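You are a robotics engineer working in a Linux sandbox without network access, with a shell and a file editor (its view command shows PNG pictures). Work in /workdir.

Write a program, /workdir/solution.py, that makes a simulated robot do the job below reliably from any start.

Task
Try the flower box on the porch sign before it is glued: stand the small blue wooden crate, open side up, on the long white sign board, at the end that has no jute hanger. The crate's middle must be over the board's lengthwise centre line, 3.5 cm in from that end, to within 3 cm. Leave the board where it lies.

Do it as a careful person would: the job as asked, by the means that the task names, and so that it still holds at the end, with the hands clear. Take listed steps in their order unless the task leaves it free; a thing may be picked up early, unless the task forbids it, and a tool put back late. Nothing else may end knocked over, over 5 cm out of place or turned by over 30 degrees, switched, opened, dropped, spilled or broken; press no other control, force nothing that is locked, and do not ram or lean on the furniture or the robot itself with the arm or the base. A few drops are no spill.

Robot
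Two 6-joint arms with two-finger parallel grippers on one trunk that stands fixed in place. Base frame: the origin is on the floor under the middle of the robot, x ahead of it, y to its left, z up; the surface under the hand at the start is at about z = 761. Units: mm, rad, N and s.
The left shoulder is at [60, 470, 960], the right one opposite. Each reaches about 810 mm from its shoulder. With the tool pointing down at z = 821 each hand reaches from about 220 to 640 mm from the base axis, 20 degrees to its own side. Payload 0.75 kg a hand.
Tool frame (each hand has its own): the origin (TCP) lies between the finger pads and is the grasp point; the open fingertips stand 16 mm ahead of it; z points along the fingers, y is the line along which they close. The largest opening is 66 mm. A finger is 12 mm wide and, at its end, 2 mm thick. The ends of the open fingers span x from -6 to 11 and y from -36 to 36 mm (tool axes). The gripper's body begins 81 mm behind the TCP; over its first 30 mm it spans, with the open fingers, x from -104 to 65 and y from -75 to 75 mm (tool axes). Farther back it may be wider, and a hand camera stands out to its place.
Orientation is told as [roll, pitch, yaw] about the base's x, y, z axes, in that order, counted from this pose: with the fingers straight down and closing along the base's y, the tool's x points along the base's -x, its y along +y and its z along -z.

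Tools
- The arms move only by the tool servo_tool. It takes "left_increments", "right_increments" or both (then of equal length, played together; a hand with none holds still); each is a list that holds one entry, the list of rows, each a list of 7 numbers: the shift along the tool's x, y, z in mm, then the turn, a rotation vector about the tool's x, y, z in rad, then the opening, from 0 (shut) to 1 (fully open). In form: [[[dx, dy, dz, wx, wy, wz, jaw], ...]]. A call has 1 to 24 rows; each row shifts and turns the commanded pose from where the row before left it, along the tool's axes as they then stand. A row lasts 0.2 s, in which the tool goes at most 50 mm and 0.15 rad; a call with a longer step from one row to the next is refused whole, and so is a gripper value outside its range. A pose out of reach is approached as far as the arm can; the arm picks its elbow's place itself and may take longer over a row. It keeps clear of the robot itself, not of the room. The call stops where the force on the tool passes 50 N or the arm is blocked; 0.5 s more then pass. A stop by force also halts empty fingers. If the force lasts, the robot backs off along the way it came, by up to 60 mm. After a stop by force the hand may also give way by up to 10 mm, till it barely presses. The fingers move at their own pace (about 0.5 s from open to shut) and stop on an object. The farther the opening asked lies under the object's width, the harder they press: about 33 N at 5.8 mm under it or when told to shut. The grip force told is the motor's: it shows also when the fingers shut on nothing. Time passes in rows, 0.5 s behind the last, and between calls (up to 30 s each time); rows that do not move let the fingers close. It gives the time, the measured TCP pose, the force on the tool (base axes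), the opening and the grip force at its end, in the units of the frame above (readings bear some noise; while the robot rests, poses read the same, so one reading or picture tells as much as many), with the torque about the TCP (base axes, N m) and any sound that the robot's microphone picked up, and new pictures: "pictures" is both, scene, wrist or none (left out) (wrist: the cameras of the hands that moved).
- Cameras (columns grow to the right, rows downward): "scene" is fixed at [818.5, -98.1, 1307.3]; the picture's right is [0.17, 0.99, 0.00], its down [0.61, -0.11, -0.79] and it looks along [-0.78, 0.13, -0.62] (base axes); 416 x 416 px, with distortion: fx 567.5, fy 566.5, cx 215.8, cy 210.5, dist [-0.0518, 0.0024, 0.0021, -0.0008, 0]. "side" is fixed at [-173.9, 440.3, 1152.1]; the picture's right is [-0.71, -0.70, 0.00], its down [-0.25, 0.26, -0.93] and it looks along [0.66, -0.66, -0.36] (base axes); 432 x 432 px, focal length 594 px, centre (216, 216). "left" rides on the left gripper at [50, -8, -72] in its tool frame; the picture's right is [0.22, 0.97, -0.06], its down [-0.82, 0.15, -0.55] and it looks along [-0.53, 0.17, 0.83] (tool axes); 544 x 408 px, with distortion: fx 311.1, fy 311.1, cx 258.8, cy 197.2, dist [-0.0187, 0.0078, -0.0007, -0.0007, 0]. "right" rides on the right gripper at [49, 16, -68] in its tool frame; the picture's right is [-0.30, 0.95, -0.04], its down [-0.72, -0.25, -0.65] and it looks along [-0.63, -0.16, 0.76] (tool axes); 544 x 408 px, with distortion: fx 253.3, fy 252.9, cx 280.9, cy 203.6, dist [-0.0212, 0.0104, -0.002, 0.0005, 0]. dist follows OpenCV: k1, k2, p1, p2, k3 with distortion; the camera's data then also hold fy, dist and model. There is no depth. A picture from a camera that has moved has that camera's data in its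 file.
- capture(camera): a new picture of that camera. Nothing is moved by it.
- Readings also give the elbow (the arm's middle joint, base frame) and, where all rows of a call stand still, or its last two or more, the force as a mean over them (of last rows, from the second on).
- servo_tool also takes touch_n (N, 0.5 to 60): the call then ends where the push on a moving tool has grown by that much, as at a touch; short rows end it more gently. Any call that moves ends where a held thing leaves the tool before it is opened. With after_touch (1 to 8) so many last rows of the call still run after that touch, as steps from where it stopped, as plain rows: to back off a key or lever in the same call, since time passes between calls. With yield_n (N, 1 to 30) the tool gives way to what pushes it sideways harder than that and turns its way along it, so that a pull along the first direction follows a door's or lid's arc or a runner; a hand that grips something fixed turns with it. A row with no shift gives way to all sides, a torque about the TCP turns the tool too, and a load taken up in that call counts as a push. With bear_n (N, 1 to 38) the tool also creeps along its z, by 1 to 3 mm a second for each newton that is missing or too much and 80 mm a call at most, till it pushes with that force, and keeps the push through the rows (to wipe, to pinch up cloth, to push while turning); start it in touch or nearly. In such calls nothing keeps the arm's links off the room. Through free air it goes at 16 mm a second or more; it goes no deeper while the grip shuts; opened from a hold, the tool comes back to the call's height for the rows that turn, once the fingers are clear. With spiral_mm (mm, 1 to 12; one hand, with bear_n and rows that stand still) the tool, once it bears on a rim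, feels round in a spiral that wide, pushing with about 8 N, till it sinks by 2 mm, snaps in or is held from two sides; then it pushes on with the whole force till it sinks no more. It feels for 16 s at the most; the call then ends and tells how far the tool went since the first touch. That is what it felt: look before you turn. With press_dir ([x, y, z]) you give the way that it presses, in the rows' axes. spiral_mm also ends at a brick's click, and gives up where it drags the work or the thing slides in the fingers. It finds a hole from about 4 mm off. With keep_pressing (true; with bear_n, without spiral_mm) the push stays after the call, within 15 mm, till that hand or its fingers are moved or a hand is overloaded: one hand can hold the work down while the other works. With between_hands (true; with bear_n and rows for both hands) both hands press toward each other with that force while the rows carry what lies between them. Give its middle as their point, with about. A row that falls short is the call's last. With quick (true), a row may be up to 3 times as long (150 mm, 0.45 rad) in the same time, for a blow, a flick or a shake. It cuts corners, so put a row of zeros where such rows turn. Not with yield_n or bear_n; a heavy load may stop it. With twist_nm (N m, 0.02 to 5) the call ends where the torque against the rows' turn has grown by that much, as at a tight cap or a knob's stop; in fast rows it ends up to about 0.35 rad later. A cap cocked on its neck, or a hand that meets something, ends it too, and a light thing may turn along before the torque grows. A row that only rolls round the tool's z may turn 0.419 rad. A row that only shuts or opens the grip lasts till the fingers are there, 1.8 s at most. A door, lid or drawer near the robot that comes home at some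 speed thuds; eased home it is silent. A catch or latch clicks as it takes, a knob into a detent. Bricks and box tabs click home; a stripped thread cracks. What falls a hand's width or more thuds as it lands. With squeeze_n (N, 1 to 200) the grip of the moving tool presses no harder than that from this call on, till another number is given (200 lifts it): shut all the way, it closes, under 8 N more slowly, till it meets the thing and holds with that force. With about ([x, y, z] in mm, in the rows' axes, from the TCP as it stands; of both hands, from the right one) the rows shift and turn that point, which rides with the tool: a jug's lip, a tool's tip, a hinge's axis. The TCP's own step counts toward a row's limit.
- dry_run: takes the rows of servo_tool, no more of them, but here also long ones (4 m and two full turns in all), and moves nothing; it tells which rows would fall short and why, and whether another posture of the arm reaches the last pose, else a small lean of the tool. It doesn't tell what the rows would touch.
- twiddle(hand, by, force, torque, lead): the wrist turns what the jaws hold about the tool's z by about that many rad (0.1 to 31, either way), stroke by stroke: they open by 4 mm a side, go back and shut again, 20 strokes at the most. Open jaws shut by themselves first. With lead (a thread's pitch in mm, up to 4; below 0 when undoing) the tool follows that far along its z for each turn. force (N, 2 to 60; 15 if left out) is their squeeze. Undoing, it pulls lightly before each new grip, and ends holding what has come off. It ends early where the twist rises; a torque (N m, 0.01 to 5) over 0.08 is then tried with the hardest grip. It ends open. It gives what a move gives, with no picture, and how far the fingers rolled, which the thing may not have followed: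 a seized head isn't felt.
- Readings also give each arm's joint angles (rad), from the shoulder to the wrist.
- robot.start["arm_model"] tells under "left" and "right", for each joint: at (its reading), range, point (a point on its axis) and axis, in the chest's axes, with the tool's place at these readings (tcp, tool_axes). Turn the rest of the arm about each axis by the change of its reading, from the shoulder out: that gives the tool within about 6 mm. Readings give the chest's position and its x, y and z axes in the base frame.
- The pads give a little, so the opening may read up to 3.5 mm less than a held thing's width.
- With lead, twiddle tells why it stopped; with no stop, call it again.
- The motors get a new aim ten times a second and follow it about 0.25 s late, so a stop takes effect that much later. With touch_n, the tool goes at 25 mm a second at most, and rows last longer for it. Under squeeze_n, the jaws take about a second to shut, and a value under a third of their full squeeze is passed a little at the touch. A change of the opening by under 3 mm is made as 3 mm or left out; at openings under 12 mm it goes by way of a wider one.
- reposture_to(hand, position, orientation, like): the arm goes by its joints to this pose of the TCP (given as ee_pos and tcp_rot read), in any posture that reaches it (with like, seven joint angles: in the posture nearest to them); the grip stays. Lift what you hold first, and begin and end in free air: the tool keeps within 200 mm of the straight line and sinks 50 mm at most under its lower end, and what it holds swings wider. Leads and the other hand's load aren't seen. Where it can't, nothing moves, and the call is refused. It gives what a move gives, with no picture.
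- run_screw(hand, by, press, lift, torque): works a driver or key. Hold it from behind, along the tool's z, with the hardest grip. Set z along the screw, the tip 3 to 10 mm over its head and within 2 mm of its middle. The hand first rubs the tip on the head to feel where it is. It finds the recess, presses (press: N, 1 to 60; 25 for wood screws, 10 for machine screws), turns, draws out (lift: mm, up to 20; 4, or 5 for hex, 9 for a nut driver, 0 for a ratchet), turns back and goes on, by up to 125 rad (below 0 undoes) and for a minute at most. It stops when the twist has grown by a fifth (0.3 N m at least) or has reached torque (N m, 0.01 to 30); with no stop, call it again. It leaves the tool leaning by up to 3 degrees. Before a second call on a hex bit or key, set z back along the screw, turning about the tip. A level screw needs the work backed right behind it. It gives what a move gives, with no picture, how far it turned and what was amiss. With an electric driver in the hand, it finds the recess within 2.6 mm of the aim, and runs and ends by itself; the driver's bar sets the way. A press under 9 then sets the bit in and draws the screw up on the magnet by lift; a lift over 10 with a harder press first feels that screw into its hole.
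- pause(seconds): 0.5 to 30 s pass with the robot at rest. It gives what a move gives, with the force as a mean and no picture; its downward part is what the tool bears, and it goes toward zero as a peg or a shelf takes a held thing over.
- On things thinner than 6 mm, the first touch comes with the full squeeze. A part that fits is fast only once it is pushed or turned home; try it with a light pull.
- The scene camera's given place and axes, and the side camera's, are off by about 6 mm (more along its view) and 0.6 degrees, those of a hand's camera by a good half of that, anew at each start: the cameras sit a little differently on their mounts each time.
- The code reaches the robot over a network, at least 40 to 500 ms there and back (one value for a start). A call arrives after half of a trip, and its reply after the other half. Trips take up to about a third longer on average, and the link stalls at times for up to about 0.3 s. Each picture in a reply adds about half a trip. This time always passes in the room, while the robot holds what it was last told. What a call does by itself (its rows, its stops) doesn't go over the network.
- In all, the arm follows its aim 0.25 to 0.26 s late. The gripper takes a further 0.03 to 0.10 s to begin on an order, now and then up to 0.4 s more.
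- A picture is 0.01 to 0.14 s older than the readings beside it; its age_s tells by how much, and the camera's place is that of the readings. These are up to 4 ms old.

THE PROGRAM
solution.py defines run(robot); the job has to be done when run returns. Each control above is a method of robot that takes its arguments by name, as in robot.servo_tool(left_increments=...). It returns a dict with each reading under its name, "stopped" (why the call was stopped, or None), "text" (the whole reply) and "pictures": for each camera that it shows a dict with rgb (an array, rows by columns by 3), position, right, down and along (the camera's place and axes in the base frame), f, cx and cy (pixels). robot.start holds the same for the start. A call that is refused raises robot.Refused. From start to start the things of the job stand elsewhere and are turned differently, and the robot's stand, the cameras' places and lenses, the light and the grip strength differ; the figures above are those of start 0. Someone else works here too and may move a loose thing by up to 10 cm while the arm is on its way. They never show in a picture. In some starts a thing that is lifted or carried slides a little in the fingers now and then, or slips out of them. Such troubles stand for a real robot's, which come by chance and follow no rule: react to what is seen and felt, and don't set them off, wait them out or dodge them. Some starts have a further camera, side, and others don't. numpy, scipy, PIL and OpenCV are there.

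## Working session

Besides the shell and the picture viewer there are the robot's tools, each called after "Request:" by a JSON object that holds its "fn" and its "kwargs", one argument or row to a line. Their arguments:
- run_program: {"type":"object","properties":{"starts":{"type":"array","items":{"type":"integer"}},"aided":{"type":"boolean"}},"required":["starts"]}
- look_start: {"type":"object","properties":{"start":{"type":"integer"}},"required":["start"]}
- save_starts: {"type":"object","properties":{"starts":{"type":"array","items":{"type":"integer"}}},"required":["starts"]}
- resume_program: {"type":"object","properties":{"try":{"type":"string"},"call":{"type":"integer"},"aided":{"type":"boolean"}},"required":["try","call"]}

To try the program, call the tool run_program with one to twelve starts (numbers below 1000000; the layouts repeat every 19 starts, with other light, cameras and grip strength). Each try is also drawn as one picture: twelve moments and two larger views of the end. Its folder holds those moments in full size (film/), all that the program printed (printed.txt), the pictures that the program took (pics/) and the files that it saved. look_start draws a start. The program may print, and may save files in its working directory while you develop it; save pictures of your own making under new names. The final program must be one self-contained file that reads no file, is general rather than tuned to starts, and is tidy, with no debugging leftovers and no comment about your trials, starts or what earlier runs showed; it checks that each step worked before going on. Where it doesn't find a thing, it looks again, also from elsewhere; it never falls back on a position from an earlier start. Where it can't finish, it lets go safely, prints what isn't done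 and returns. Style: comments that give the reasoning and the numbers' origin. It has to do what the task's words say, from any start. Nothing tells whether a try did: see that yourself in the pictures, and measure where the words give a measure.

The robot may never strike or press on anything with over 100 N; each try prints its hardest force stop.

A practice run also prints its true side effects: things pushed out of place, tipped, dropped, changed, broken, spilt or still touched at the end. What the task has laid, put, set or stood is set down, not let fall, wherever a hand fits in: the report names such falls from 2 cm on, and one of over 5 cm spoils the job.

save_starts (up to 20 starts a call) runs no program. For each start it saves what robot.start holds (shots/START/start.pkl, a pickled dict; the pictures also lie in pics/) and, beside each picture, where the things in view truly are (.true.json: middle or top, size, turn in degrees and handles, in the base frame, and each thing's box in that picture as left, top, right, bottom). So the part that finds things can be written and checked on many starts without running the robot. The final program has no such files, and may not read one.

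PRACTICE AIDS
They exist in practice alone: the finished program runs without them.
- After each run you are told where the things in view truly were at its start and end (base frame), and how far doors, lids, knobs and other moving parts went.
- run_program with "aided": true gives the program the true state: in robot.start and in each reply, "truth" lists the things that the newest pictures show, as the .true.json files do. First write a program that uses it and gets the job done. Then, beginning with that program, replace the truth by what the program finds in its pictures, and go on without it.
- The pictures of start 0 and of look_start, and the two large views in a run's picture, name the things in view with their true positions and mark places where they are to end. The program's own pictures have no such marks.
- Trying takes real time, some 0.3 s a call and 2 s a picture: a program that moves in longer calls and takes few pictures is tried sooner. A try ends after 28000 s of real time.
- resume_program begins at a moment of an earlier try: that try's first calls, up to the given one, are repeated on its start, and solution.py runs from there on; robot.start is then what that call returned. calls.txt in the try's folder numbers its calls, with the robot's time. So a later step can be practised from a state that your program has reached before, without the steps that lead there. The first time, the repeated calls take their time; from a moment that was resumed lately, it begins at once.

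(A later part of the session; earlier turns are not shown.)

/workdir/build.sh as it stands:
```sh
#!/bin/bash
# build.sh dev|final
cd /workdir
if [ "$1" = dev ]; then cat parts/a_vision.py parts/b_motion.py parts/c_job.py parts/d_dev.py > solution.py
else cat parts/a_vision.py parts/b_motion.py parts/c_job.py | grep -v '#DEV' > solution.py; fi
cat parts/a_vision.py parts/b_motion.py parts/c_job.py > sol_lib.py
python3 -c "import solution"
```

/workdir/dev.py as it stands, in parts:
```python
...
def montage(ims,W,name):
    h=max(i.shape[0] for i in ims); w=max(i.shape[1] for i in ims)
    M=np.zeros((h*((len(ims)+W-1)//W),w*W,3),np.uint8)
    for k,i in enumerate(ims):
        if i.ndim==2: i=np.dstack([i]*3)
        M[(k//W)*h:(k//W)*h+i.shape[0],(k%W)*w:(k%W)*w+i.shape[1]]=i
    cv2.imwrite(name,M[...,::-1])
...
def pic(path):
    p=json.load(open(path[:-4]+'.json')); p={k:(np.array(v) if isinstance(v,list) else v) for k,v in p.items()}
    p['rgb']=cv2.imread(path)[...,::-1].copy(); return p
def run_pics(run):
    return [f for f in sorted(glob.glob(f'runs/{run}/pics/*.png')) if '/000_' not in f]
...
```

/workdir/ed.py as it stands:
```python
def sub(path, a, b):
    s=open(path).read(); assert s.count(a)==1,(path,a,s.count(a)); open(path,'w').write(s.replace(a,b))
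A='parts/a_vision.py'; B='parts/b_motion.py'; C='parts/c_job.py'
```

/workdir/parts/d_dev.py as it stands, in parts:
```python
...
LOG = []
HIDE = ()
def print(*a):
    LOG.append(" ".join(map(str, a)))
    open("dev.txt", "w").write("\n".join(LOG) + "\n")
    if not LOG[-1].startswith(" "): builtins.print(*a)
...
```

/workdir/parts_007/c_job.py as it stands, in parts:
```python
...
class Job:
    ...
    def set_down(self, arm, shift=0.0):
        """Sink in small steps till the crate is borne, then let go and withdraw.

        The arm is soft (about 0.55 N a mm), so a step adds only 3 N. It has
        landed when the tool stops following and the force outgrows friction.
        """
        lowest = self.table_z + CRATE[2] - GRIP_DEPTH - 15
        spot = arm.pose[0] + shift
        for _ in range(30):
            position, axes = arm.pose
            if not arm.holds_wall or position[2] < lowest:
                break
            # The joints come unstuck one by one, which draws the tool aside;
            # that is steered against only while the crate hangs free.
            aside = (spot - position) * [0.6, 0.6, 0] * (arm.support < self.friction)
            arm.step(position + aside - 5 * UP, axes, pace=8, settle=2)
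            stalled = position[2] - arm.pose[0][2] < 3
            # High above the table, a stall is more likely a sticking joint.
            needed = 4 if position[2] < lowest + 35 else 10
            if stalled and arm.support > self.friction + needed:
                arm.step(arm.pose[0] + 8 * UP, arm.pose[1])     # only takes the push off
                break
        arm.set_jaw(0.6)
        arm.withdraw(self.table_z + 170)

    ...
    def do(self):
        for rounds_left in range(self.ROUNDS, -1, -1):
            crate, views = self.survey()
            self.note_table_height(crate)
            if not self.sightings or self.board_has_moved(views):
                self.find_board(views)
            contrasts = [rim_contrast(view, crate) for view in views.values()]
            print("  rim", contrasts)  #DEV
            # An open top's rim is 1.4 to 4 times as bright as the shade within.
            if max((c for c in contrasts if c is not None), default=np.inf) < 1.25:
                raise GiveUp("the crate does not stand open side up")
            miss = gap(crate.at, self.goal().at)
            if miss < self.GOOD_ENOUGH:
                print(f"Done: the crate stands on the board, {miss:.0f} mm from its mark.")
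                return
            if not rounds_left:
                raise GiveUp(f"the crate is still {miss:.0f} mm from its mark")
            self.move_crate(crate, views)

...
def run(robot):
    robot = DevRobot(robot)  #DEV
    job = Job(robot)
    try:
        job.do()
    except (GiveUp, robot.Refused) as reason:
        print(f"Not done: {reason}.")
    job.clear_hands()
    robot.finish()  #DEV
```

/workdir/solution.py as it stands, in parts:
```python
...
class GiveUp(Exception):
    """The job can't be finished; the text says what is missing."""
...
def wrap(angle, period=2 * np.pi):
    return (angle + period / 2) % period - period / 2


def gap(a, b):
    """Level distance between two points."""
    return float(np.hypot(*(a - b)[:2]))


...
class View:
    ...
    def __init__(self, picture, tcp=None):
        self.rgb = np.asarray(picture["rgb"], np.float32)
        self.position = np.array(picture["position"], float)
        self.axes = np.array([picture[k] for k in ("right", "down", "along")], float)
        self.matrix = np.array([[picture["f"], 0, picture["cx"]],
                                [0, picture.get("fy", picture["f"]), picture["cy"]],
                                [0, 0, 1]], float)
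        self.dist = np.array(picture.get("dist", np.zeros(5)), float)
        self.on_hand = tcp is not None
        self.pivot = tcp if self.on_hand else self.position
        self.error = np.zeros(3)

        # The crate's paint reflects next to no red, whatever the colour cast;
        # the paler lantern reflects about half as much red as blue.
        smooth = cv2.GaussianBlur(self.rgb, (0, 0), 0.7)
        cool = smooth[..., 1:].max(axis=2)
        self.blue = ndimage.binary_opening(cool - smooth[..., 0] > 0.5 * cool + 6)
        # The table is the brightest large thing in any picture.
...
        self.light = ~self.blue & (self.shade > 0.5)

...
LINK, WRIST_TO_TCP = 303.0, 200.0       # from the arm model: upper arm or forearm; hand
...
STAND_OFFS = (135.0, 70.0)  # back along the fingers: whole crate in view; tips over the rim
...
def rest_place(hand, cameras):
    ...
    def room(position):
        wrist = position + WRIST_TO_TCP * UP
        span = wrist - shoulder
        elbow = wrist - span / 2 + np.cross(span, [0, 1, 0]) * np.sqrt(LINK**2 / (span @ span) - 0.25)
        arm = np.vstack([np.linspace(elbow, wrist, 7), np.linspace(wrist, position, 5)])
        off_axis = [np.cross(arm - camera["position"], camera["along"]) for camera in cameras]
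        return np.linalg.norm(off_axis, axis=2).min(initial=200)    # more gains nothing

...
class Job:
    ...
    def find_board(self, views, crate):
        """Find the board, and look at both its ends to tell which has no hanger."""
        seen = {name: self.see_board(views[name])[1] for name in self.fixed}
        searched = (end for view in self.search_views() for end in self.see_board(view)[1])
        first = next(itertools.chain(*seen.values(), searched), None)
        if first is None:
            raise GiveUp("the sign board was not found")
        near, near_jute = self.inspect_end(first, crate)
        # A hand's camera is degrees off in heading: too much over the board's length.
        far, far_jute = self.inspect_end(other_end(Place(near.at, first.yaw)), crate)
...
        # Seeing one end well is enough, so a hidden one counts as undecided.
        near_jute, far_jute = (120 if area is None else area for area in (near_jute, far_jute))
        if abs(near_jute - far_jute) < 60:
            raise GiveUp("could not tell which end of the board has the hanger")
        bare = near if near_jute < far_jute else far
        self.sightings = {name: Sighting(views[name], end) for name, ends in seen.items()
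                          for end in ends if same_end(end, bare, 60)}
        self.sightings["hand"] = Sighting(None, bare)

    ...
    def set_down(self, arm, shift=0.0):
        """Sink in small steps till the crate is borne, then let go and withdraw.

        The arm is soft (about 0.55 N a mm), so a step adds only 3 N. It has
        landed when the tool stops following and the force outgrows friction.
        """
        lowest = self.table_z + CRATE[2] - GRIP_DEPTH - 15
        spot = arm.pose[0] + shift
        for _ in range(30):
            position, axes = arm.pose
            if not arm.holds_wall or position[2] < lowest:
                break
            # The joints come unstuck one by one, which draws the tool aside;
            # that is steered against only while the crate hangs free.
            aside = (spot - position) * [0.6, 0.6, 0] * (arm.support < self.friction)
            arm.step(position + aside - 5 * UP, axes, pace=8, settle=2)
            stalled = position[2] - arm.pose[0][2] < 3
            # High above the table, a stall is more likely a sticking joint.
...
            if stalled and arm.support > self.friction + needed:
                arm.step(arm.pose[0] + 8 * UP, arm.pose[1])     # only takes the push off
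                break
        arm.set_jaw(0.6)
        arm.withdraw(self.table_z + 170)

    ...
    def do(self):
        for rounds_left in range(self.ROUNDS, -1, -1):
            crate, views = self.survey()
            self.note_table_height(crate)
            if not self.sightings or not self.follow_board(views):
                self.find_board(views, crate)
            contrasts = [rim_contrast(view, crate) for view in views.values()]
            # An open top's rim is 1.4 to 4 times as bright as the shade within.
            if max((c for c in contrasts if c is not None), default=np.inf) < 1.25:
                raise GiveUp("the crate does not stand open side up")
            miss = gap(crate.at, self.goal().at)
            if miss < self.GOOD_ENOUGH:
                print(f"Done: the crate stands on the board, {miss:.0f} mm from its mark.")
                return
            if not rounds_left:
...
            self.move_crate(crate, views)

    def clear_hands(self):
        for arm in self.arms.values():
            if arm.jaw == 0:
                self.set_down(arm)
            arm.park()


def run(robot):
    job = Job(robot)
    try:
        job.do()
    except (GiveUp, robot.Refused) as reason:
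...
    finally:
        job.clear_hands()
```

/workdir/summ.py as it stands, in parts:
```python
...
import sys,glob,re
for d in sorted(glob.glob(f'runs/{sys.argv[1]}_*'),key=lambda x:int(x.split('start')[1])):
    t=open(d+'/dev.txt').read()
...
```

View /workdir/v.png

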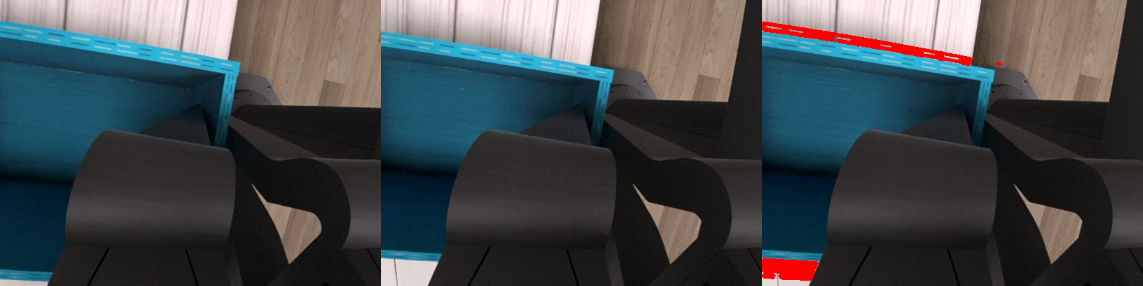

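```bash
cd /workdir && python3 - <<'EOF'
from ed import *
sub(A,'self.shade = smooth[..., 0] / np.percentile(smooth[..., 0][~self.blue], 90)','self.shade = smooth[..., 0] / (np.percentile(smooth[..., 0][~self.blue], 90) + 1)')
sub(C,'needed = 4 if position[2] < lowest + 35 else 10','needed = 4 if position[2] < lowest + 42 else 10')
sub(C,'        # The hanger shows as some 500 square mm of tan, a bare end as none.\n','        # Some 120 mm of cord make about 480 square mm of tan; a bare end has none.\n')
sub(C,'''        print(f"Not done: {reason}.")
    job.clear_hands()
''','''        print(f"Not done, the crate isn't known to stand on its mark: {reason}.")
    finally:
        job.clear_hands()
''')
sub(C,'raise GiveUp(f"the crate is still {miss:.0f} mm from its mark")','raise GiveUp(f"it is still {miss:.0f} mm away")')
sub('parts/d_dev.py','HIDE = ("side",)','HIDE = ()')
EOF
./build.sh final; grep -n -i -e DEV -e 'start [0-9]' -e trial solution.py; awk 'length>100{print FILENAME": "FNR": "length}' solution.py; python3 -m pyflakes solution.py 2>&1 | head; wc -l solution.py; sed -n '/    # Handling/,$p' solution.py
```

```text
solution.py: 609: 102
solution.py: 899: 104
python3.13: No module named pyflakes
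1016 solution.py
    # Handling

    def take_hold(self, grip, crate):
        """Close in by stages, aiming anew from each; the crate's place once it is held."""
        arm = self.arms[grip.hand]
        for other in self.arms.values():
            if other is not arm:
                other.park()
        arm.jaw = 0.85      # 25 mm of room on each side of the wall
        for stand_off in (*STAND_OFFS, 0.0):
            inside = stand_off == 0
            if not arm.move(*tool_pose(grip, crate, stand_off), pace=12 if inside else 25,
                            within=6 if inside else 12):
                self.failed.append((grip.hand, grip.wall % 2))
                return None
            seen, views = self.see_crate({**self.fixed_views(), "hand": arm.view()}, crate)
            if seen is None:
                return None
            turned = wrap(seen.yaw - crate.yaw, np.pi)
            if gap(seen.at, crate.at) > (25 if stand_off == STAND_OFFS[0] else 12) or abs(turned) > 0.2:
                return None
            crate = Place(seen.at, crate.yaw + turned)
            arm.error = turn(views["hand"].error)
        self.note_table_height(crate)
        self.friction = max(arm.support, 5.0)
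        arm.set_jaw(0.0)
        if not arm.holds_wall:
            self.failed.append((grip.hand, grip.wall % 2))
            return None
        return crate

    def carry(self, grip, crate, target, clutter):
        """Lift the crate and bring it over the target; False as soon as it slips."""
        arm = self.arms[grip.hand]
        gripped = arm.view()
        stops = plan_stops(crate, target, self.board_end(), clutter)
        crowded = [is_crowded(place, clutter) for place in stops]
        for i, place in enumerate(stops):
            height = HIGH_CARRY if any(crowded[max(i - 1, 0):i + 2]) else LOW_CARRY
            aloft = Place(np.array([*place.at[:2], self.table_z + height]), place.yaw)
            moved = arm.move(*tool_pose(grip, aloft), pace=12, within=8 if i == 0 else 14)
            if not moved or not arm.holds_wall or has_slid(gripped, arm.view()):
                return False
        return True

    def way_left(self, grip, target):
        """The shift that the hanging crate still needs, as far as the cameras show it."""
        arm = self.arms[grip.hand]
        aloft = Place(np.array([*target.at[:2], arm.pose[0][2] - grip.offset[2]]), target.yaw)
        views = {**self.fixed_views(), "hand": arm.view()}
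        crate, _ = self.see_crate(views, aloft)
        if crate is None or gap(self.goal().at, crate.at) > 40:
            return np.zeros(3)
        return self.goal().at - crate.at

    def set_down(self, arm, shift=0.0):
        """Sink in small steps till the crate is borne, then let go and withdraw.

        The arm is soft (about 0.55 N a mm), so a step adds only 3 N. It has
        landed when the tool stops following and the force outgrows friction.
        """
        lowest = self.table_z + CRATE[2] - GRIP_DEPTH - 15
        spot = arm.pose[0] + shift
        for _ in range(30):
            position, axes = arm.pose
            if not arm.holds_wall or position[2] < lowest:
                break
            # The joints come unstuck one by one, which draws the tool aside;
            # that is steered against only while the crate hangs free.
            aside = (spot - position) * [0.6, 0.6, 0] * (arm.support < self.friction)
            arm.step(position + aside - 5 * UP, axes, pace=8, settle=2)
            stalled = position[2] - arm.pose[0][2] < 3
            # High above the table, a stall is more likely a sticking joint.
            needed = 4 if position[2] < lowest + 42 else 10
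            if stalled and arm.support > self.friction + needed:
                arm.step(arm.pose[0] + 8 * UP, arm.pose[1])     # only takes the push off
                break
        arm.set_jaw(0.6)
        arm.withdraw(self.table_z + 170)

    def move_crate(self, crate, views):
        """One try at moving the crate: onto the board if a hand reaches, else toward it."""
        end, goal = self.board_end(), self.goal()
        clutter = find_clutter(views.values(), crate, end, self.table_z)
        plan = direct = plan_move(crate, goal, clutter, self.failed)
        # Handling it twice is worth it only to spare an arm its full stretch.
        if direct.cost > 6:
            relay = plan_relay(crate, goal, end, clutter, self.failed)
            if relay.cost + 1 < direct.cost:
                plan = relay
        if plan.grip is None:
            raise GiveUp("the crate or the board's end is out of reach")
        arm = self.arms[plan.grip.hand]
        crate = self.take_hold(plan.grip, crate)
        if crate is None:
            print("No hold on the crate; looking again.")
            arm.set_jaw(0.85)
            return
        arrived = self.carry(plan.grip, crate, plan.target, clutter)
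        if not arrived:
            print("The crate slipped or the arm was held up; setting it down.")
        shift = self.way_left(plan.grip, plan.target) if arrived and plan is direct else 0.0
        self.set_down(arm, shift)

    def do(self):
        for rounds_left in range(self.ROUNDS, -1, -1):
            crate, views = self.survey()
            self.note_table_height(crate)
            if not self.sightings or not self.follow_board(views):
                self.find_board(views, crate)
            contrasts = [rim_contrast(view, crate) for view in views.values()]
            # An open top's rim is 1.4 to 4 times as bright as the shade within.
            if max((c for c in contrasts if c is not None), default=np.inf) < 1.25:
                raise GiveUp("the crate does not stand open side up")
            miss = gap(crate.at, self.goal().at)
            if miss < self.GOOD_ENOUGH:
                print(f"Done: the crate stands on the board, {miss:.0f} mm from its mark.")
                return
            if not rounds_left:
                raise GiveUp(f"it is still {miss:.0f} mm away")
            self.move_crate(crate, views)

    def clear_hands(self):
        for arm in self.arms.values():
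            if arm.jaw == 0:
                self.set_down(arm)
            arm.park()


def run(robot):
    job = Job(robot)
    try:
        job.do()
    except (GiveUp, robot.Refused) as reason:
        print(f"Not done, the crate isn't known to stand on its mark: {reason}.")
    finally:
        job.clear_hands()
```

```bash
cd /workdir && python3 - <<'EOF'
from ed import *
sub(C,'''            turned = wrap(seen.yaw - crate.yaw, np.pi)
            if gap(seen.at, crate.at) > (25 if stand_off == STAND_OFFS[0] else 12) or abs(turned) > 0.2:
                return None
''','''            # More than the cameras' error means that the crate has been moved, and
            # the plan is void. The first aim may come from the other hand's camera.
            turned = wrap(seen.yaw - crate.yaw, np.pi)
            allowed = 25 if stand_off == STAND_OFFS[0] else 12
            if gap(seen.at, crate.at) > allowed or abs(turned) > 0.2:
                return None
''')
sub(C,'''        self.friction = max(arm.support, 5.0)
''','''        self.friction = max(arm.support, 5.0)   # less only if the last move went upward
''')
sub(B,'''        elbow = wrist - span / 2 + np.cross(span, [0, 1, 0]) * np.sqrt(LINK**2 / (span @ span) - 0.25)
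''','''        bend = np.cross(span, [0, 1, 0]) * np.sqrt(LINK ** 2 / (span @ span) - 0.25)
        elbow = shoulder + span / 2 + bend
''')
EOF
./build.sh final; cp solution.py solution_v1.py; awk 'length>100' solution.py; python3 -c "print([(s,s%19) for s in range(5016,5028)])"
```

```text
[(5016, 0), (5017, 1), (5018, 2), (5019, 3), (5020, 4), (5021, 5), (5022, 6), (5023, 7), (5024, 8), (5025, 9), (5026, 10), (5027, 11)]
```

Request:
{"fn": "run_program", "kwargs": {
  "starts": [5016,5017,5018,5019,5020,5021,5022,5023,5024,5025]
}}

```text
start 5016: the program ran to its end; ended at 81 s after 70 calls; force stops 0; side effects: none; picture: runs/009_start5016/film.png
truly, at the start (base frame, mm): small crate middle [387.0, -76.0, 797.0], turned -93.0 degrees; sign board foot end top [372.0, 104.0, 766.0], turned -93.0 degrees; lantern ring middle [572.0, 342.0, 897.0], turned to -0.0 degrees (shut -95.0, open 95.0); lantern door middle [538.0, 342.0, 807.0], turned to 0.0 degrees (shut 0.0, open 130.0); tealight switch middle [542.0, 250.0, 769.0], slid to 0.0 (shut 0.0, open 6.0); sign board middle [387.0, 368.0, 765.0], turned -93.0 degrees; battery tealight middle [561.0, 245.0, 778.0], turned -97.0 degrees; small lantern middle [572.0, 342.0, 822.0], turned -93.0 degrees; small hook middle [573.0, -131.0, 786.0], turned -51.0 degrees; number three middle [573.0, 146.0, 764.0], turned -26.0 degrees; hot glue stick middle [545.0, -277.0, 766.0], turned -1.0 degrees; number four middle [552.0, -37.0, 765.0], turned -17.0 degrees; number seven middle [519.0, 36.0, 764.0], turned -8.0 degrees; glue gun plug middle [408.0, -424.0, 828.0], turned 177.0 degrees; glue gun cord middle [467.0, -390.0, 767.0]; tool drawer middle [415.0, -22.0, 660.0], slid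 to 0.0 (shut 0.0, open 320.0)
truly, at the end (base frame, mm): small crate middle [372.0, 99.0, 802.0], turned 178.0 degrees; sign board foot end top [372.0, 104.0, 766.0], turned -93.0 degrees; glue gun plug middle [408.0, -424.0, 828.0], turned 177.0 degrees; sign board middle [387.0, 368.0, 765.0], turned -93.0 degrees; lantern ring middle [572.0, 342.0, 897.0], turned to -0.0 degrees (shut -95.0, open 95.0); glue gun cord middle [467.0, -390.0, 767.0]; lantern door middle [538.0, 342.0, 807.0], turned to 0.0 degrees (shut 0.0, open 130.0); small lantern middle [572.0, 342.0, 822.0], turned -93.0 degrees; paint dish middle [555.0, 504.0, 774.0], turned -93.0 degrees; jute hanger middle [406.0, 714.0, 764.0]; hot glue stick middle [545.0, -277.0, 766.0], turned -1.0 degrees
truly, parts that move: lantern ring turns from -95 (shut) to 95 (open) degrees: -0 at the start, -0 to -0 on the way, -0 at the end; lantern door turns from 0 (shut) to 130 (open) degrees: 0 at the start, 0 to 0 on the way, 0 at the end; tealight switch slides from 0 (shut) to 6 (open) mm: 0 at the start, 0 to 0 on the way, 0 at the end; tool drawer slides from 0 (shut) to 320 (open) mm: 0 at the start, 0 to 0 on the way, 0 at the end; glue gun switch slides from 0 (shut) to 9 (open) mm: 0 at the start, 0 to 0 on the way, 0 at the end; brush drawer slides from 0 (shut) to 320 (open) mm: 0 at the start, 0 to 0 on the way, 0 at the end
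Done: the crate stands on the board, 2 mm from its mark.

start 5017: the program ran to its end; ended at 99 s after 83 calls; force stops 0; side effects: none; picture: runs/009_start5017/film.png
truly, at the start (base frame, mm): small crate middle [400.0, -238.0, 805.0], turned -96.0 degrees; sign board foot end top [407.0, 55.0, 773.0], turned -95.0 degrees; glue gun plug middle [420.0, -474.0, 836.0], turned 174.0 degrees; hot glue stick middle [563.0, -332.0, 774.0], turned -4.0 degrees; glue gun cord middle [481.0, -442.0, 774.0]; small hook middle [495.0, -182.0, 794.0], turned -98.0 degrees; hot glue stick middle [725.0, -446.0, 918.0], turned 16.0 degrees; glue gun switch middle [703.0, -434.0, 806.0], slid to 0.0 (shut 0.0, open 9.0); hot glue gun middle [792.0, -427.0, 851.0], turned 16.0 degrees; number three middle [559.0, 69.0, 772.0], turned -32.0 degrees; number four middle [618.0, -99.0, 772.0], turned -42.0 degrees; glue gun trigger middle [779.0, -430.0, 817.0], turned to -0.0 degrees (shut 0.0, open 24.0); glue gun dock middle [772.0, -434.0, 810.0], turned 16.0 degrees; battery tealight middle [592.0, 180.0, 786.0], turned -88.0 degrees; sign board middle [432.0, 319.0, 773.0], turned -96.0 degrees; number seven middle [621.0, 9.0, 772.0], turned -28.0 degrees
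truly, at the end (base frame, mm): small crate middle [404.0, 54.0, 810.0], turned -5.0 degrees; sign board foot end top [407.0, 55.0, 773.0], turned -95.0 degrees; glue gun plug middle [420.0, -474.0, 836.0], turned 174.0 degrees; glue gun cord middle [481.0, -442.0, 774.0]; sign board middle [432.0, 319.0, 773.0], turned -96.0 degrees; paint dish middle [606.0, 448.0, 782.0], turned -96.0 degrees; hot glue stick middle [563.0, -332.0, 774.0], turned -4.0 degrees
truly, parts that move: glue gun switch slides from 0 (shut) to 9 (open) mm: 0 at the start, 0 to 0 on the way, 0 at the end; glue gun trigger turns from 0 (shut) to 24 (open) degrees: -0 at the start, -0 to -0 on the way, -0 at the end; lantern ring turns from -95 (shut) to 95 (open) degrees: -0 at the start, -0 to -0 on the way, -0 at the end; lantern door turns from 0 (shut) to 130 (open) degrees: 0 at the start, 0 to 0 on the way, 0 at the end; tealight switch slides from 0 (shut) to 6 (open) mm: 0 at the start, 0 to 0 on the way, 0 at the end
No hold on the crate; looking again.
Done: the crate stands on the board, 1 mm from its mark.

start 5018: the program ran to its end; ended at 117 s after 70 calls; force stops 0; side effects: none; picture: runs/009_start5018/film.png
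truly, at the start (base frame, mm): small crate middle [283.0, -119.0, 789.0], turned -94.0 degrees; sign board foot end top [374.0, 70.0, 758.0], turned -94.0 degrees; number four middle [469.0, -86.0, 756.0], turned -37.0 degrees; glue gun plug middle [401.0, -459.0, 820.0], turned 176.0 degrees; hot glue stick middle [540.0, -313.0, 758.0], turned -2.0 degrees; small hook middle [538.0, -115.0, 777.0], turned -145.0 degrees; glue gun cord middle [462.0, -425.0, 759.0]; number three middle [535.0, 136.0, 756.0], turned -6.0 degrees; sign board middle [392.0, 334.0, 757.0], turned -94.0 degrees; lantern ring middle [541.0, 370.0, 889.0], turned to -0.0 degrees (shut -95.0, open 95.0); number seven middle [553.0, 21.0, 757.0], turned -11.0 degrees; battery tealight middle [579.0, 208.0, 770.0], turned -78.0 degrees; hot glue stick middle [705.0, -423.0, 903.0], turned 18.0 degrees; small lantern middle [541.0, 370.0, 814.0], turned -111.0 degrees; hot glue gun middle [771.0, -402.0, 835.0], turned 18.0 degrees; glue gun trigger middle [758.0, -406.0, 802.0], turned to -0.0 degrees (shut 0.0, open 24.0)
truly, at the end (base frame, mm): small crate middle [367.0, 68.0, 794.0], turned -5.0 degrees; sign board foot end top [374.0, 70.0, 758.0], turned -94.0 degrees; glue gun plug middle [401.0, -459.0, 820.0], turned 176.0 degrees; lantern ring middle [541.0, 370.0, 889.0], turned to -0.0 degrees (shut -95.0, open 95.0); sign board middle [392.0, 334.0, 757.0], turned -94.0 degrees; glue gun cord middle [462.0, -425.0, 759.0]; lantern door middle [509.0, 381.0, 799.0], turned to 0.0 degrees (shut 0.0, open 130.0); small lantern middle [541.0, 370.0, 814.0], turned -111.0 degrees; paint dish middle [562.0, 468.0, 766.0], turned -94.0 degrees; hot glue stick middle [540.0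, -313.0, 758.0], turned -2.0 degrees
truly, parts that move: lantern ring turns from -95 (shut) to 95 (open) degrees: -0 at the start, -0 to -0 on the way, -0 at the end; glue gun trigger turns from 0 (shut) to 24 (open) degrees: -0 at the start, -0 to -0 on the way, -0 at the end; lantern door turns from 0 (shut) to 130 (open) degrees: 0 at the start, 0 to 0 on the way, 0 at the end; tealight switch slides from 0 (shut) to 6 (open) mm: 0 at the start, 0 to 0 on the way, 0 at the end
Done: the crate stands on the board, 4 mm from its mark.

start 5019: the program ran to its end; ended at 89 s after 72 calls; force stops 0; side effects: none; picture: runs/009_start5019/film.png
truly, at the start (base frame, mm): small crate middle [376.0, -71.0, 799.0], turned -97.0 degrees; sign board foot end top [403.0, 137.0, 767.0], turned -97.0 degrees; lantern ring middle [611.0, 401.0, 899.0], turned to -0.0 degrees (shut -95.0, open 95.0); sign board middle [433.0, 400.0, 767.0], turned -97.0 degrees; lantern door middle [578.0, 397.0, 808.0], turned to 0.0 degrees (shut 0.0, open 130.0); number three middle [547.0, 168.0, 766.0], turned 52.0 degrees; small lantern middle [611.0, 401.0, 824.0], turned -87.0 degrees; tealight switch middle [604.0, 306.0, 770.0], slid to 0.0 (shut 0.0, open 6.0); glue gun plug middle [405.0, -392.0, 830.0], turned 173.0 degrees; battery tealight middle [619.0, 319.0, 780.0], turned -40.0 degrees; number seven middle [535.0, 62.0, 766.0], turned -22.0 degrees; hot glue stick middle [551.0, -253.0, 768.0], turned -5.0 degrees; glue gun cord middle [466.0, -361.0, 768.0]; small hook middle [589.0, -100.0, 788.0], turned -144.0 degrees; number four middle [553.0, -8.0, 766.0], turned 1.0 degrees; tool drawer middle [438.0, 9.0, 662.0], slid to 0.0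 (shut 0.0, open 320.0)
truly, at the end (base frame, mm): small crate middle [402.0, 130.0, 804.0], turned -8.0 degrees; sign board foot end top [403.0, 137.0, 767.0], turned -97.0 degrees; glue gun plug middle [405.0, -392.0, 830.0], turned 173.0 degrees; glue gun cord middle [466.0, -361.0, 768.0]; hot glue stick middle [709.0, -371.0, 912.0], turned 15.0 degrees; sign board middle [433.0, 400.0, 767.0], turned -97.0 degrees; hot glue stick middle [551.0, -253.0, 768.0], turned -5.0 degrees; lantern ring middle [611.0, 401.0, 899.0], turned to -0.0 degrees (shut -95.0, open 95.0); hot glue gun middle [777.0, -353.0, 845.0], turned 15.0 degrees; lantern door middle [578.0, 397.0, 808.0], turned to 0.0 degrees (shut 0.0, open 130.0); small lantern middle [611.0, 401.0, 824.0], turned -87.0 degrees; glue gun dock middle [757.0, -360.0, 804.0], turned 15.0 degrees; paint dish middle [609.0, 525.0, 776.0], turned -97.0 degrees
truly, parts that move: lantern ring turns from -95 (shut) to 95 (open) degrees: -0 at the start, -0 to -0 on the way, -0 at the end; lantern door turns from 0 (shut) to 130 (open) degrees: 0 at the start, 0 to 0 on the way, 0 at the end; tealight switch slides from 0 (shut) to 6 (open) mm: 0 at the start, 0 to 0 on the way, 0 at the end; tool drawer slides from 0 (shut) to 320 (open) mm: 0 at the start, 0 to 0 on the way, 0 at the end; glue gun trigger turns from 0 (shut) to 24 (open) degrees: -0 at the start, -0 to -0 on the way, -0 at the end; brush drawer slides from 0 (shut) to 320 (open) mm: 0 at the start, 0 to 0 on the way, 0 at the end
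Done: the crate stands on the board, 5 mm from its mark.

start 5020: the program ran to its end; ended at 217 s after 151 calls; force stops 0; side effects: none; picture: runs/009_start5020/film.png
truly, at the start (base frame, mm): small crate middle [411.0, -58.0, 805.0], turned -96.0 degrees; sign board foot end top [485.0, 81.0, 774.0], turned -95.0 degrees; sign board middle [510.0, 345.0, 773.0], turned -96.0 degrees; tealight switch middle [611.0, 284.0, 777.0], slid to 0.0 (shut 0.0, open 6.0); battery tealight middle [628.0, 272.0, 787.0], turned -119.0 degrees; small hook middle [605.0, -171.0, 795.0], turned -103.0 degrees; number seven middle [617.0, 22.0, 773.0], turned -48.0 degrees; tool drawer middle [522.0, -46.0, 669.0], slid to 0.0 (shut 0.0, open 320.0); lantern door middle [672.0, 342.0, 815.0], turned to 0.0 degrees (shut 0.0, open 130.0); number three middle [683.0, 110.0, 773.0], turned 28.0 degrees; lantern ring middle [698.0, 363.0, 906.0], turned to -0.0 degrees (shut -95.0, open 95.0); glue gun plug middle [498.0, -448.0, 837.0], turned 174.0 degrees; number four middle [677.0, -87.0, 773.0], turned -15.0 degrees; small lantern middle [698.0, 363.0, 831.0], turned -55.0 degrees; hot glue stick middle [641.0, -306.0, 775.0], turned -4.0 degrees; glue gun cord middle [559.0, -416.0, 775.0]
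truly, at the end (base frame, mm): small crate middle [484.0, 79.0, 810.0], turned 175.0 degrees; sign board foot end top [485.0, 81.0, 774.0], turned -95.0 degrees; lantern ring middle [698.0, 363.0, 906.0], turned to -0.0 degrees (shut -95.0, open 95.0); glue gun plug middle [498.0, -448.0, 837.0], turned 174.0 degrees; sign board middle [510.0, 345.0, 773.0], turned -96.0 degrees; lantern door middle [672.0, 342.0, 815.0], turned to 0.0 degrees (shut 0.0, open 130.0); small lantern middle [698.0, 363.0, 831.0], turned -55.0 degrees; glue gun cord middle [559.0, -416.0, 775.0]
truly, parts that move: tealight switch slides from 0 (shut) to 6 (open) mm: 0 at the start, 0 to 0 on the way, 0 at the end; tool drawer slides from 0 (shut) to 320 (open) mm: 0 at the start, 0 to 0 on the way, 0 at the end; lantern door turns from 0 (shut) to 130 (open) degrees: 0 at the start, 0 to 0 on the way, 0 at the end; lantern ring turns from -95 (shut) to 95 (open) degrees: -0 at the start, -0 to -0 on the way, -0 at the end
The crate slipped or the arm was held up; setting it down.
Done: the crate stands on the board, 1 mm from its mark.

start 5021: the program ran to its end; ended at 87 s after 70 calls; force stops 0; side effects: none; picture: runs/009_start5021/film.png
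truly, at the start (base frame, mm): small crate middle [298.0, 12.0, 799.0], turned -90.0 degrees; sign board foot end top [378.0, 298.0, 768.0], turned -90.0 degrees; sign board middle [377.0, 563.0, 767.0], turned -90.0 degrees; battery tealight middle [507.0, 481.0, 780.0], turned -39.0 degrees; lantern ring middle [548.0, 600.0, 899.0], turned to -0.0 degrees (shut -95.0, open 95.0); glue gun plug middle [443.0, -227.0, 830.0], turned -180.0 degrees; lantern door middle [517.0, 589.0, 808.0], turned to 0.0 degrees (shut 0.0, open 130.0); number seven middle [512.0, 242.0, 766.0], turned -14.0 degrees; small lantern middle [548.0, 600.0, 824.0], turned -73.0 degrees; number three middle [590.0, 381.0, 766.0], turned -19.0 degrees; small hook middle [586.0, 72.0, 788.0], turned -145.0 degrees; hot glue stick middle [571.0, -72.0, 768.0], turned 2.0 degrees; glue gun cord middle [501.0, -189.0, 769.0]; number four middle [566.0, 201.0, 766.0], turned -27.0 degrees; paint dish middle [537.0, 708.0, 776.0], turned -90.0 degrees; glue stick stub middle [639.0, 622.0, 768.0], turned -143.0 degrees
truly, at the end (base frame, mm): small crate middle [376.0, 291.0, 804.0], turned -2.0 degrees; sign board foot end top [378.0, 298.0, 768.0], turned -90.0 degrees; sign board middle [377.0, 563.0, 767.0], turned -90.0 degrees; lantern ring middle [548.0, 600.0, 899.0], turned to -0.0 degrees (shut -95.0, open 95.0); lantern door middle [517.0, 589.0, 808.0], turned to 0.0 degrees (shut 0.0, open 130.0); battery tealight middle [507.0, 481.0, 780.0], turned -39.0 degrees; glue gun plug middle [443.0, -227.0, 830.0], turned -180.0 degrees; small lantern middle [548.0, 600.0, 824.0], turned -73.0 degrees; number seven middle [512.0, 242.0, 766.0], turned -14.0 degrees; number three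 middle [590.0, 381.0, 766.0], turned -19.0 degrees
truly, parts that move: lantern ring turns from -95 (shut) to 95 (open) degrees: -0 at the start, -0 to -0 on the way, -0 at the end; lantern door turns from 0 (shut) to 130 (open) degrees: 0 at the start, 0 to 0 on the way, 0 at the end; tool drawer slides from 0 (shut) to 320 (open) mm: 0 at the start, 0 to 0 on the way, 0 at the end; tealight switch slides from 0 (shut) to 6 (open) mm: 0 at the start, 0 to 0 on the way, 0 at the end
Done: the crate stands on the board, 4 mm from its mark.

start 5022: the program ran to its end; ended at 132 s after 111 calls; force stops 0; side effects: none; picture: runs/009_start5022/film.png
truly, at the start (base frame, mm): small crate middle [405.0, -113.0, 790.0], turned -86.0 degrees; sign board foot end top [352.0, 134.0, 759.0], turned -86.0 degrees; tealight switch middle [482.0, 283.0, 762.0], slid to 0.0 (shut 0.0, open 6.0); number three middle [524.0, 202.0, 758.0], turned 24.0 degrees; battery tealight middle [502.0, 280.0, 771.0], turned -88.0 degrees; number seven middle [536.0, 78.0, 757.0], turned -50.0 degrees; small hook middle [500.0, -104.0, 780.0], turned -125.0 degrees; lantern ring middle [518.0, 412.0, 890.0], turned to -0.0 degrees (shut -95.0, open 95.0); sign board middle [334.0, 398.0, 758.0], turned -86.0 degrees; small lantern middle [518.0, 412.0, 815.0], turned -110.0 degrees; number four middle [578.0, 13.0, 757.0], turned 19.0 degrees; glue gun plug middle [450.0, -386.0, 821.0], turned -176.0 degrees; hot glue stick middle [568.0, -222.0, 759.0], turned 6.0 degrees; glue gun cord middle [505.0, -344.0, 760.0]; paint dish middle [484.0, 554.0, 767.0], turned -86.0 degrees
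truly, at the end (base frame, mm): small crate middle [351.0, 132.0, 795.0], turned 6.0 degrees; sign board foot end top [352.0, 134.0, 759.0], turned -86.0 degrees; lantern ring middle [518.0, 412.0, 890.0], turned to -0.0 degrees (shut -95.0, open 95.0); sign board middle [334.0, 398.0, 758.0], turned -86.0 degrees; small lantern middle [518.0, 412.0, 815.0], turned -110.0 degrees; paint dish middle [484.0, 554.0, 767.0], turned -86.0 degrees; glue gun cord middle [505.0, -344.0, 760.0]; jute hanger middle [311.0, 744.0, 757.0]; battery tealight middle [502.0, 280.0, 771.0], turned -88.0 degrees
truly, parts that move: tealight switch slides from 0 (shut) to 6 (open) mm: 0 at the start, 0 to 0 on the way, 0 at the end; lantern ring turns from -95 (shut) to 95 (open) degrees: -0 at the start, -0 to -0 on the way, -0 at the end; lantern door turns from 0 (shut) to 130 (open) degrees: 0 at the start, 0 to 0 on the way, 0 at the end; glue gun trigger turns from 0 (shut) to 24 (open) degrees: -0 at the start, -0 to -0 on the way, -0 at the end; glue gun switch slides from 0 (shut) to 9 (open) mm: 0 at the start, 0 to 0 on the way, 0 at the end; tool drawer slides from 0 (shut) to 320 (open) mm: 0 at the start, 0 to 0 on the way, 0 at the end
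Done: the crate stands on the board, 3 mm from its mark.

start 5023: the program ran to its end; ended at 80 s after 72 calls; force stops 0; side effects: none; picture: runs/009_start5023/film.png
truly, at the start (base frame, mm): small crate middle [351.0, -75.0, 803.0], turned -88.0 degrees; sign board foot end top [447.0, 111.0, 772.0], turned -88.0 degrees; glue gun plug middle [529.0, -412.0, 834.0], turned -178.0 degrees; small hook middle [574.0, -100.0, 791.0], turned -85.0 degrees; number seven middle [596.0, 105.0, 771.0], turned 41.0 degrees; sign board middle [438.0, 376.0, 771.0], turned -88.0 degrees; glue gun cord middle [585.0, -372.0, 773.0]; hot glue stick middle [652.0, -253.0, 772.0], turned 4.0 degrees; number four middle [640.0, -18.0, 771.0], turned -2.0 degrees; tool drawer middle [501.0, -10.0, 666.0], slid to 0.0 (shut 0.0, open 320.0); battery tealight middle [646.0, 276.0, 784.0], turned -97.0 degrees; small lantern middle [616.0, 386.0, 828.0], turned -50.0 degrees; number three middle [677.0, 164.0, 770.0], turned -10.0 degrees
truly, at the end (base frame, mm): small crate middle [444.0, 102.0, 808.0], turned 2.0 degrees; sign board foot end top [447.0, 111.0, 772.0], turned -88.0 degrees; small lantern middle [616.0, 386.0, 828.0], turned -50.0 degrees; lantern door middle [592.0, 363.0, 813.0], turned to 0.0 degrees (shut 0.0, open 130.0); sign board middle [438.0, 375.0, 771.0], turned -88.0 degrees; paint dish middle [593.0, 526.0, 780.0], turned -88.0 degrees; glue gun plug middle [529.0, -412.0, 834.0], turned -178.0 degrees; paint dish middle [688.0, 529.0, 780.0], turned -88.0 degrees; glue gun cord middle [585.0, -372.0, 773.0]
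truly, parts that move: tool drawer slides from 0 (shut) to 320 (open) mm: 0 at the start, 0 to 0 on the way, 0 at the end; lantern door turns from 0 (shut) to 130 (open) degrees: 0 at the start, 0 to 0 on the way, 0 at the end; lantern ring turns from -95 (shut) to 95 (open) degrees: -0 at the start, -0 to -0 on the way, -0 at the end; tealight switch slides from 0 (shut) to 6 (open) mm: 0 at the start, 0 to 0 on the way, 0 at the end
Done: the crate stands on the board, 4 mm from its mark.

start 5024: the program ran to its end; ended at 142 s after 107 calls; force stops 0; side effects: none; picture: runs/009_start5024/film.png
truly, at the start (base frame, mm): small crate middle [388.0, -175.0, 801.0], turned -95.0 degrees; sign board foot end top [415.0, 86.0, 769.0], turned -95.0 degrees; small hook middle [516.0, -173.0, 790.0], turned -65.0 degrees; glue gun plug middle [433.0, -443.0, 832.0], turned 175.0 degrees; number four middle [532.0, -74.0, 768.0], turned -37.0 degrees; hot glue stick middle [574.0, -300.0, 770.0], turned -3.0 degrees; glue gun cord middle [493.0, -410.0, 770.0]; number three middle [586.0, 121.0, 768.0], turned -1.0 degrees; battery tealight middle [552.0, 246.0, 782.0], turned -78.0 degrees; sign board middle [438.0, 350.0, 769.0], turned -95.0 degrees; lantern ring middle [632.0, 308.0, 901.0], turned to -0.0 degrees (shut -95.0, open 95.0); number seven middle [633.0, 19.0, 768.0], turned 33.0 degrees; lantern door middle [600.0, 320.0, 810.0], turned to 0.0 degrees (shut 0.0, open 130.0); small lantern middle [632.0, 308.0, 826.0], turned -114.0 degrees; hot glue stick middle [737.0, -413.0, 914.0], turned 17.0 degrees
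truly, at the end (base frame, mm): small crate middle [413.0, 80.0, 806.0], turned -6.0 degrees; sign board foot end top [415.0, 86.0, 769.0], turned -95.0 degrees; glue gun plug middle [433.0, -443.0, 832.0], turned 175.0 degrees; glue gun cord middle [493.0, -410.0, 770.0]; sign board middle [438.0, 350.0, 769.0], turned -95.0 degrees; hot glue stick middle [574.0, -300.0, 770.0], turned -3.0 degrees; jute hanger middle [468.0, 694.0, 768.0]; lantern ring middle [632.0, 308.0, 901.0], turned to -0.0 degrees (shut -95.0, open 95.0); hot glue stick middle [737.0, -413.0, 914.0], turned 17.0 degrees; lantern door middle [600.0, 320.0, 810.0], turned to 0.0 degrees (shut 0.0, open 130.0); paint dish middle [610.0, 480.0, 778.0], turned -95.0 degrees; small hook middle [516.0, -173.0, 790.0], turned -65.0 degrees
truly, parts that move: lantern ring turns from -95 (shut) to 95 (open) degrees: -0 at the start, -0 to -0 on the way, -0 at the end; lantern door turns from 0 (shut) to 130 (open) degrees: 0 at the start, 0 to 0 on the way, 0 at the end; tool drawer slides from 0 (shut) to 320 (open) mm: 0 at the start, 0 to 0 on the way, 0 at the end; tealight switch slides from 0 (shut) to 6 (open) mm: 0 at the start, 0 to 0 on the way, 0 at the end
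Done: the crate stands on the board, 4 mm from its mark.

start 5025: the program ran to its end; ended at 117 s after 82 calls; force stops 0; side effects: none; picture: runs/009_start5025/film.png
truly, at the start (base frame, mm): small crate middle [256.0, -84.0, 790.0], turned -85.0 degrees; sign board foot end top [355.0, 135.0, 759.0], turned -85.0 degrees; number seven middle [535.0, 126.0, 757.0], turned 1.0 degrees; battery tealight middle [465.0, 335.0, 771.0], turned -71.0 degrees; number three middle [545.0, 224.0, 757.0], turned 51.0 degrees; lantern ring middle [485.0, 426.0, 890.0], turned to -0.0 degrees (shut -95.0, open 95.0); sign board middle [333.0, 399.0, 758.0], turned -85.0 degrees; number four middle [536.0, 9.0, 758.0], turned 6.0 degrees; small lantern middle [485.0, 426.0, 815.0], turned -129.0 degrees; small hook middle [594.0, -55.0, 780.0], turned -37.0 degrees; hot glue stick middle [578.0, -218.0, 759.0], turned 7.0 degrees; glue gun cord middle [517.0, -341.0, 760.0]; paint dish middle [481.0, 557.0, 767.0], turned -85.0 degrees
truly, at the end (base frame, mm): small crate middle [353.0, 130.0, 795.0], turned 5.0 degrees; sign board foot end top [355.0, 135.0, 759.0], turned -85.0 degrees; lantern ring middle [485.0, 426.0, 890.0], turned to -0.0 degrees (shut -95.0, open 95.0); sign board middle [333.0, 399.0, 758.0], turned -85.0 degrees; lantern door middle [458.0, 446.0, 800.0], turned to 0.0 degrees (shut 0.0, open 130.0); small lantern middle [485.0, 426.0, 815.0], turned -129.0 degrees; paint dish middle [481.0, 557.0, 767.0], turned -85.0 degrees; glue gun cord middle [517.0, -341.0, 760.0]; paint dish middle [575.0, 564.0, 767.0], turned -85.0 degrees; glue stick stub middle [592.0, 480.0, 759.0], turned 42.0 degrees
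truly, parts that move: lantern ring turns from -95 (shut) to 95 (open) degrees: -0 at the start, -0 to -0 on the way, -0 at the end; tool drawer slides from 0 (shut) to 320 (open) mm: 0 at the start, 0 to 0 on the way, 0 at the end; lantern door turns from 0 (shut) to 130 (open) degrees: 0 at the start, 0 to 0 on the way, 0 at the end; tealight switch slides from 0 (shut) to 6 (open) mm: 0 at the start, 0 to 0 on the way, 0 at the end
No hold on the crate; looking again.
Done: the crate stands on the board, 1 mm from its mark.
```

```bash
cd /workdir && cat > last.py <<'EOF'
from dev import *
import sys
ims=[]
for d in sorted(glob.glob(f'runs/{sys.argv[1]}_*')):
    i=cv2.resize(pic(run_pics(d[5:])[-1])['rgb'],(272,204),interpolation=cv2.INTER_AREA); cv2.putText(i,d.split('start')[1],(4,198),0,0.6,(255,255,0),2); ims.append(i)
montage(ims,5,'v.png')
EOF
python3 last.py 009
```

```text
(no output)
```

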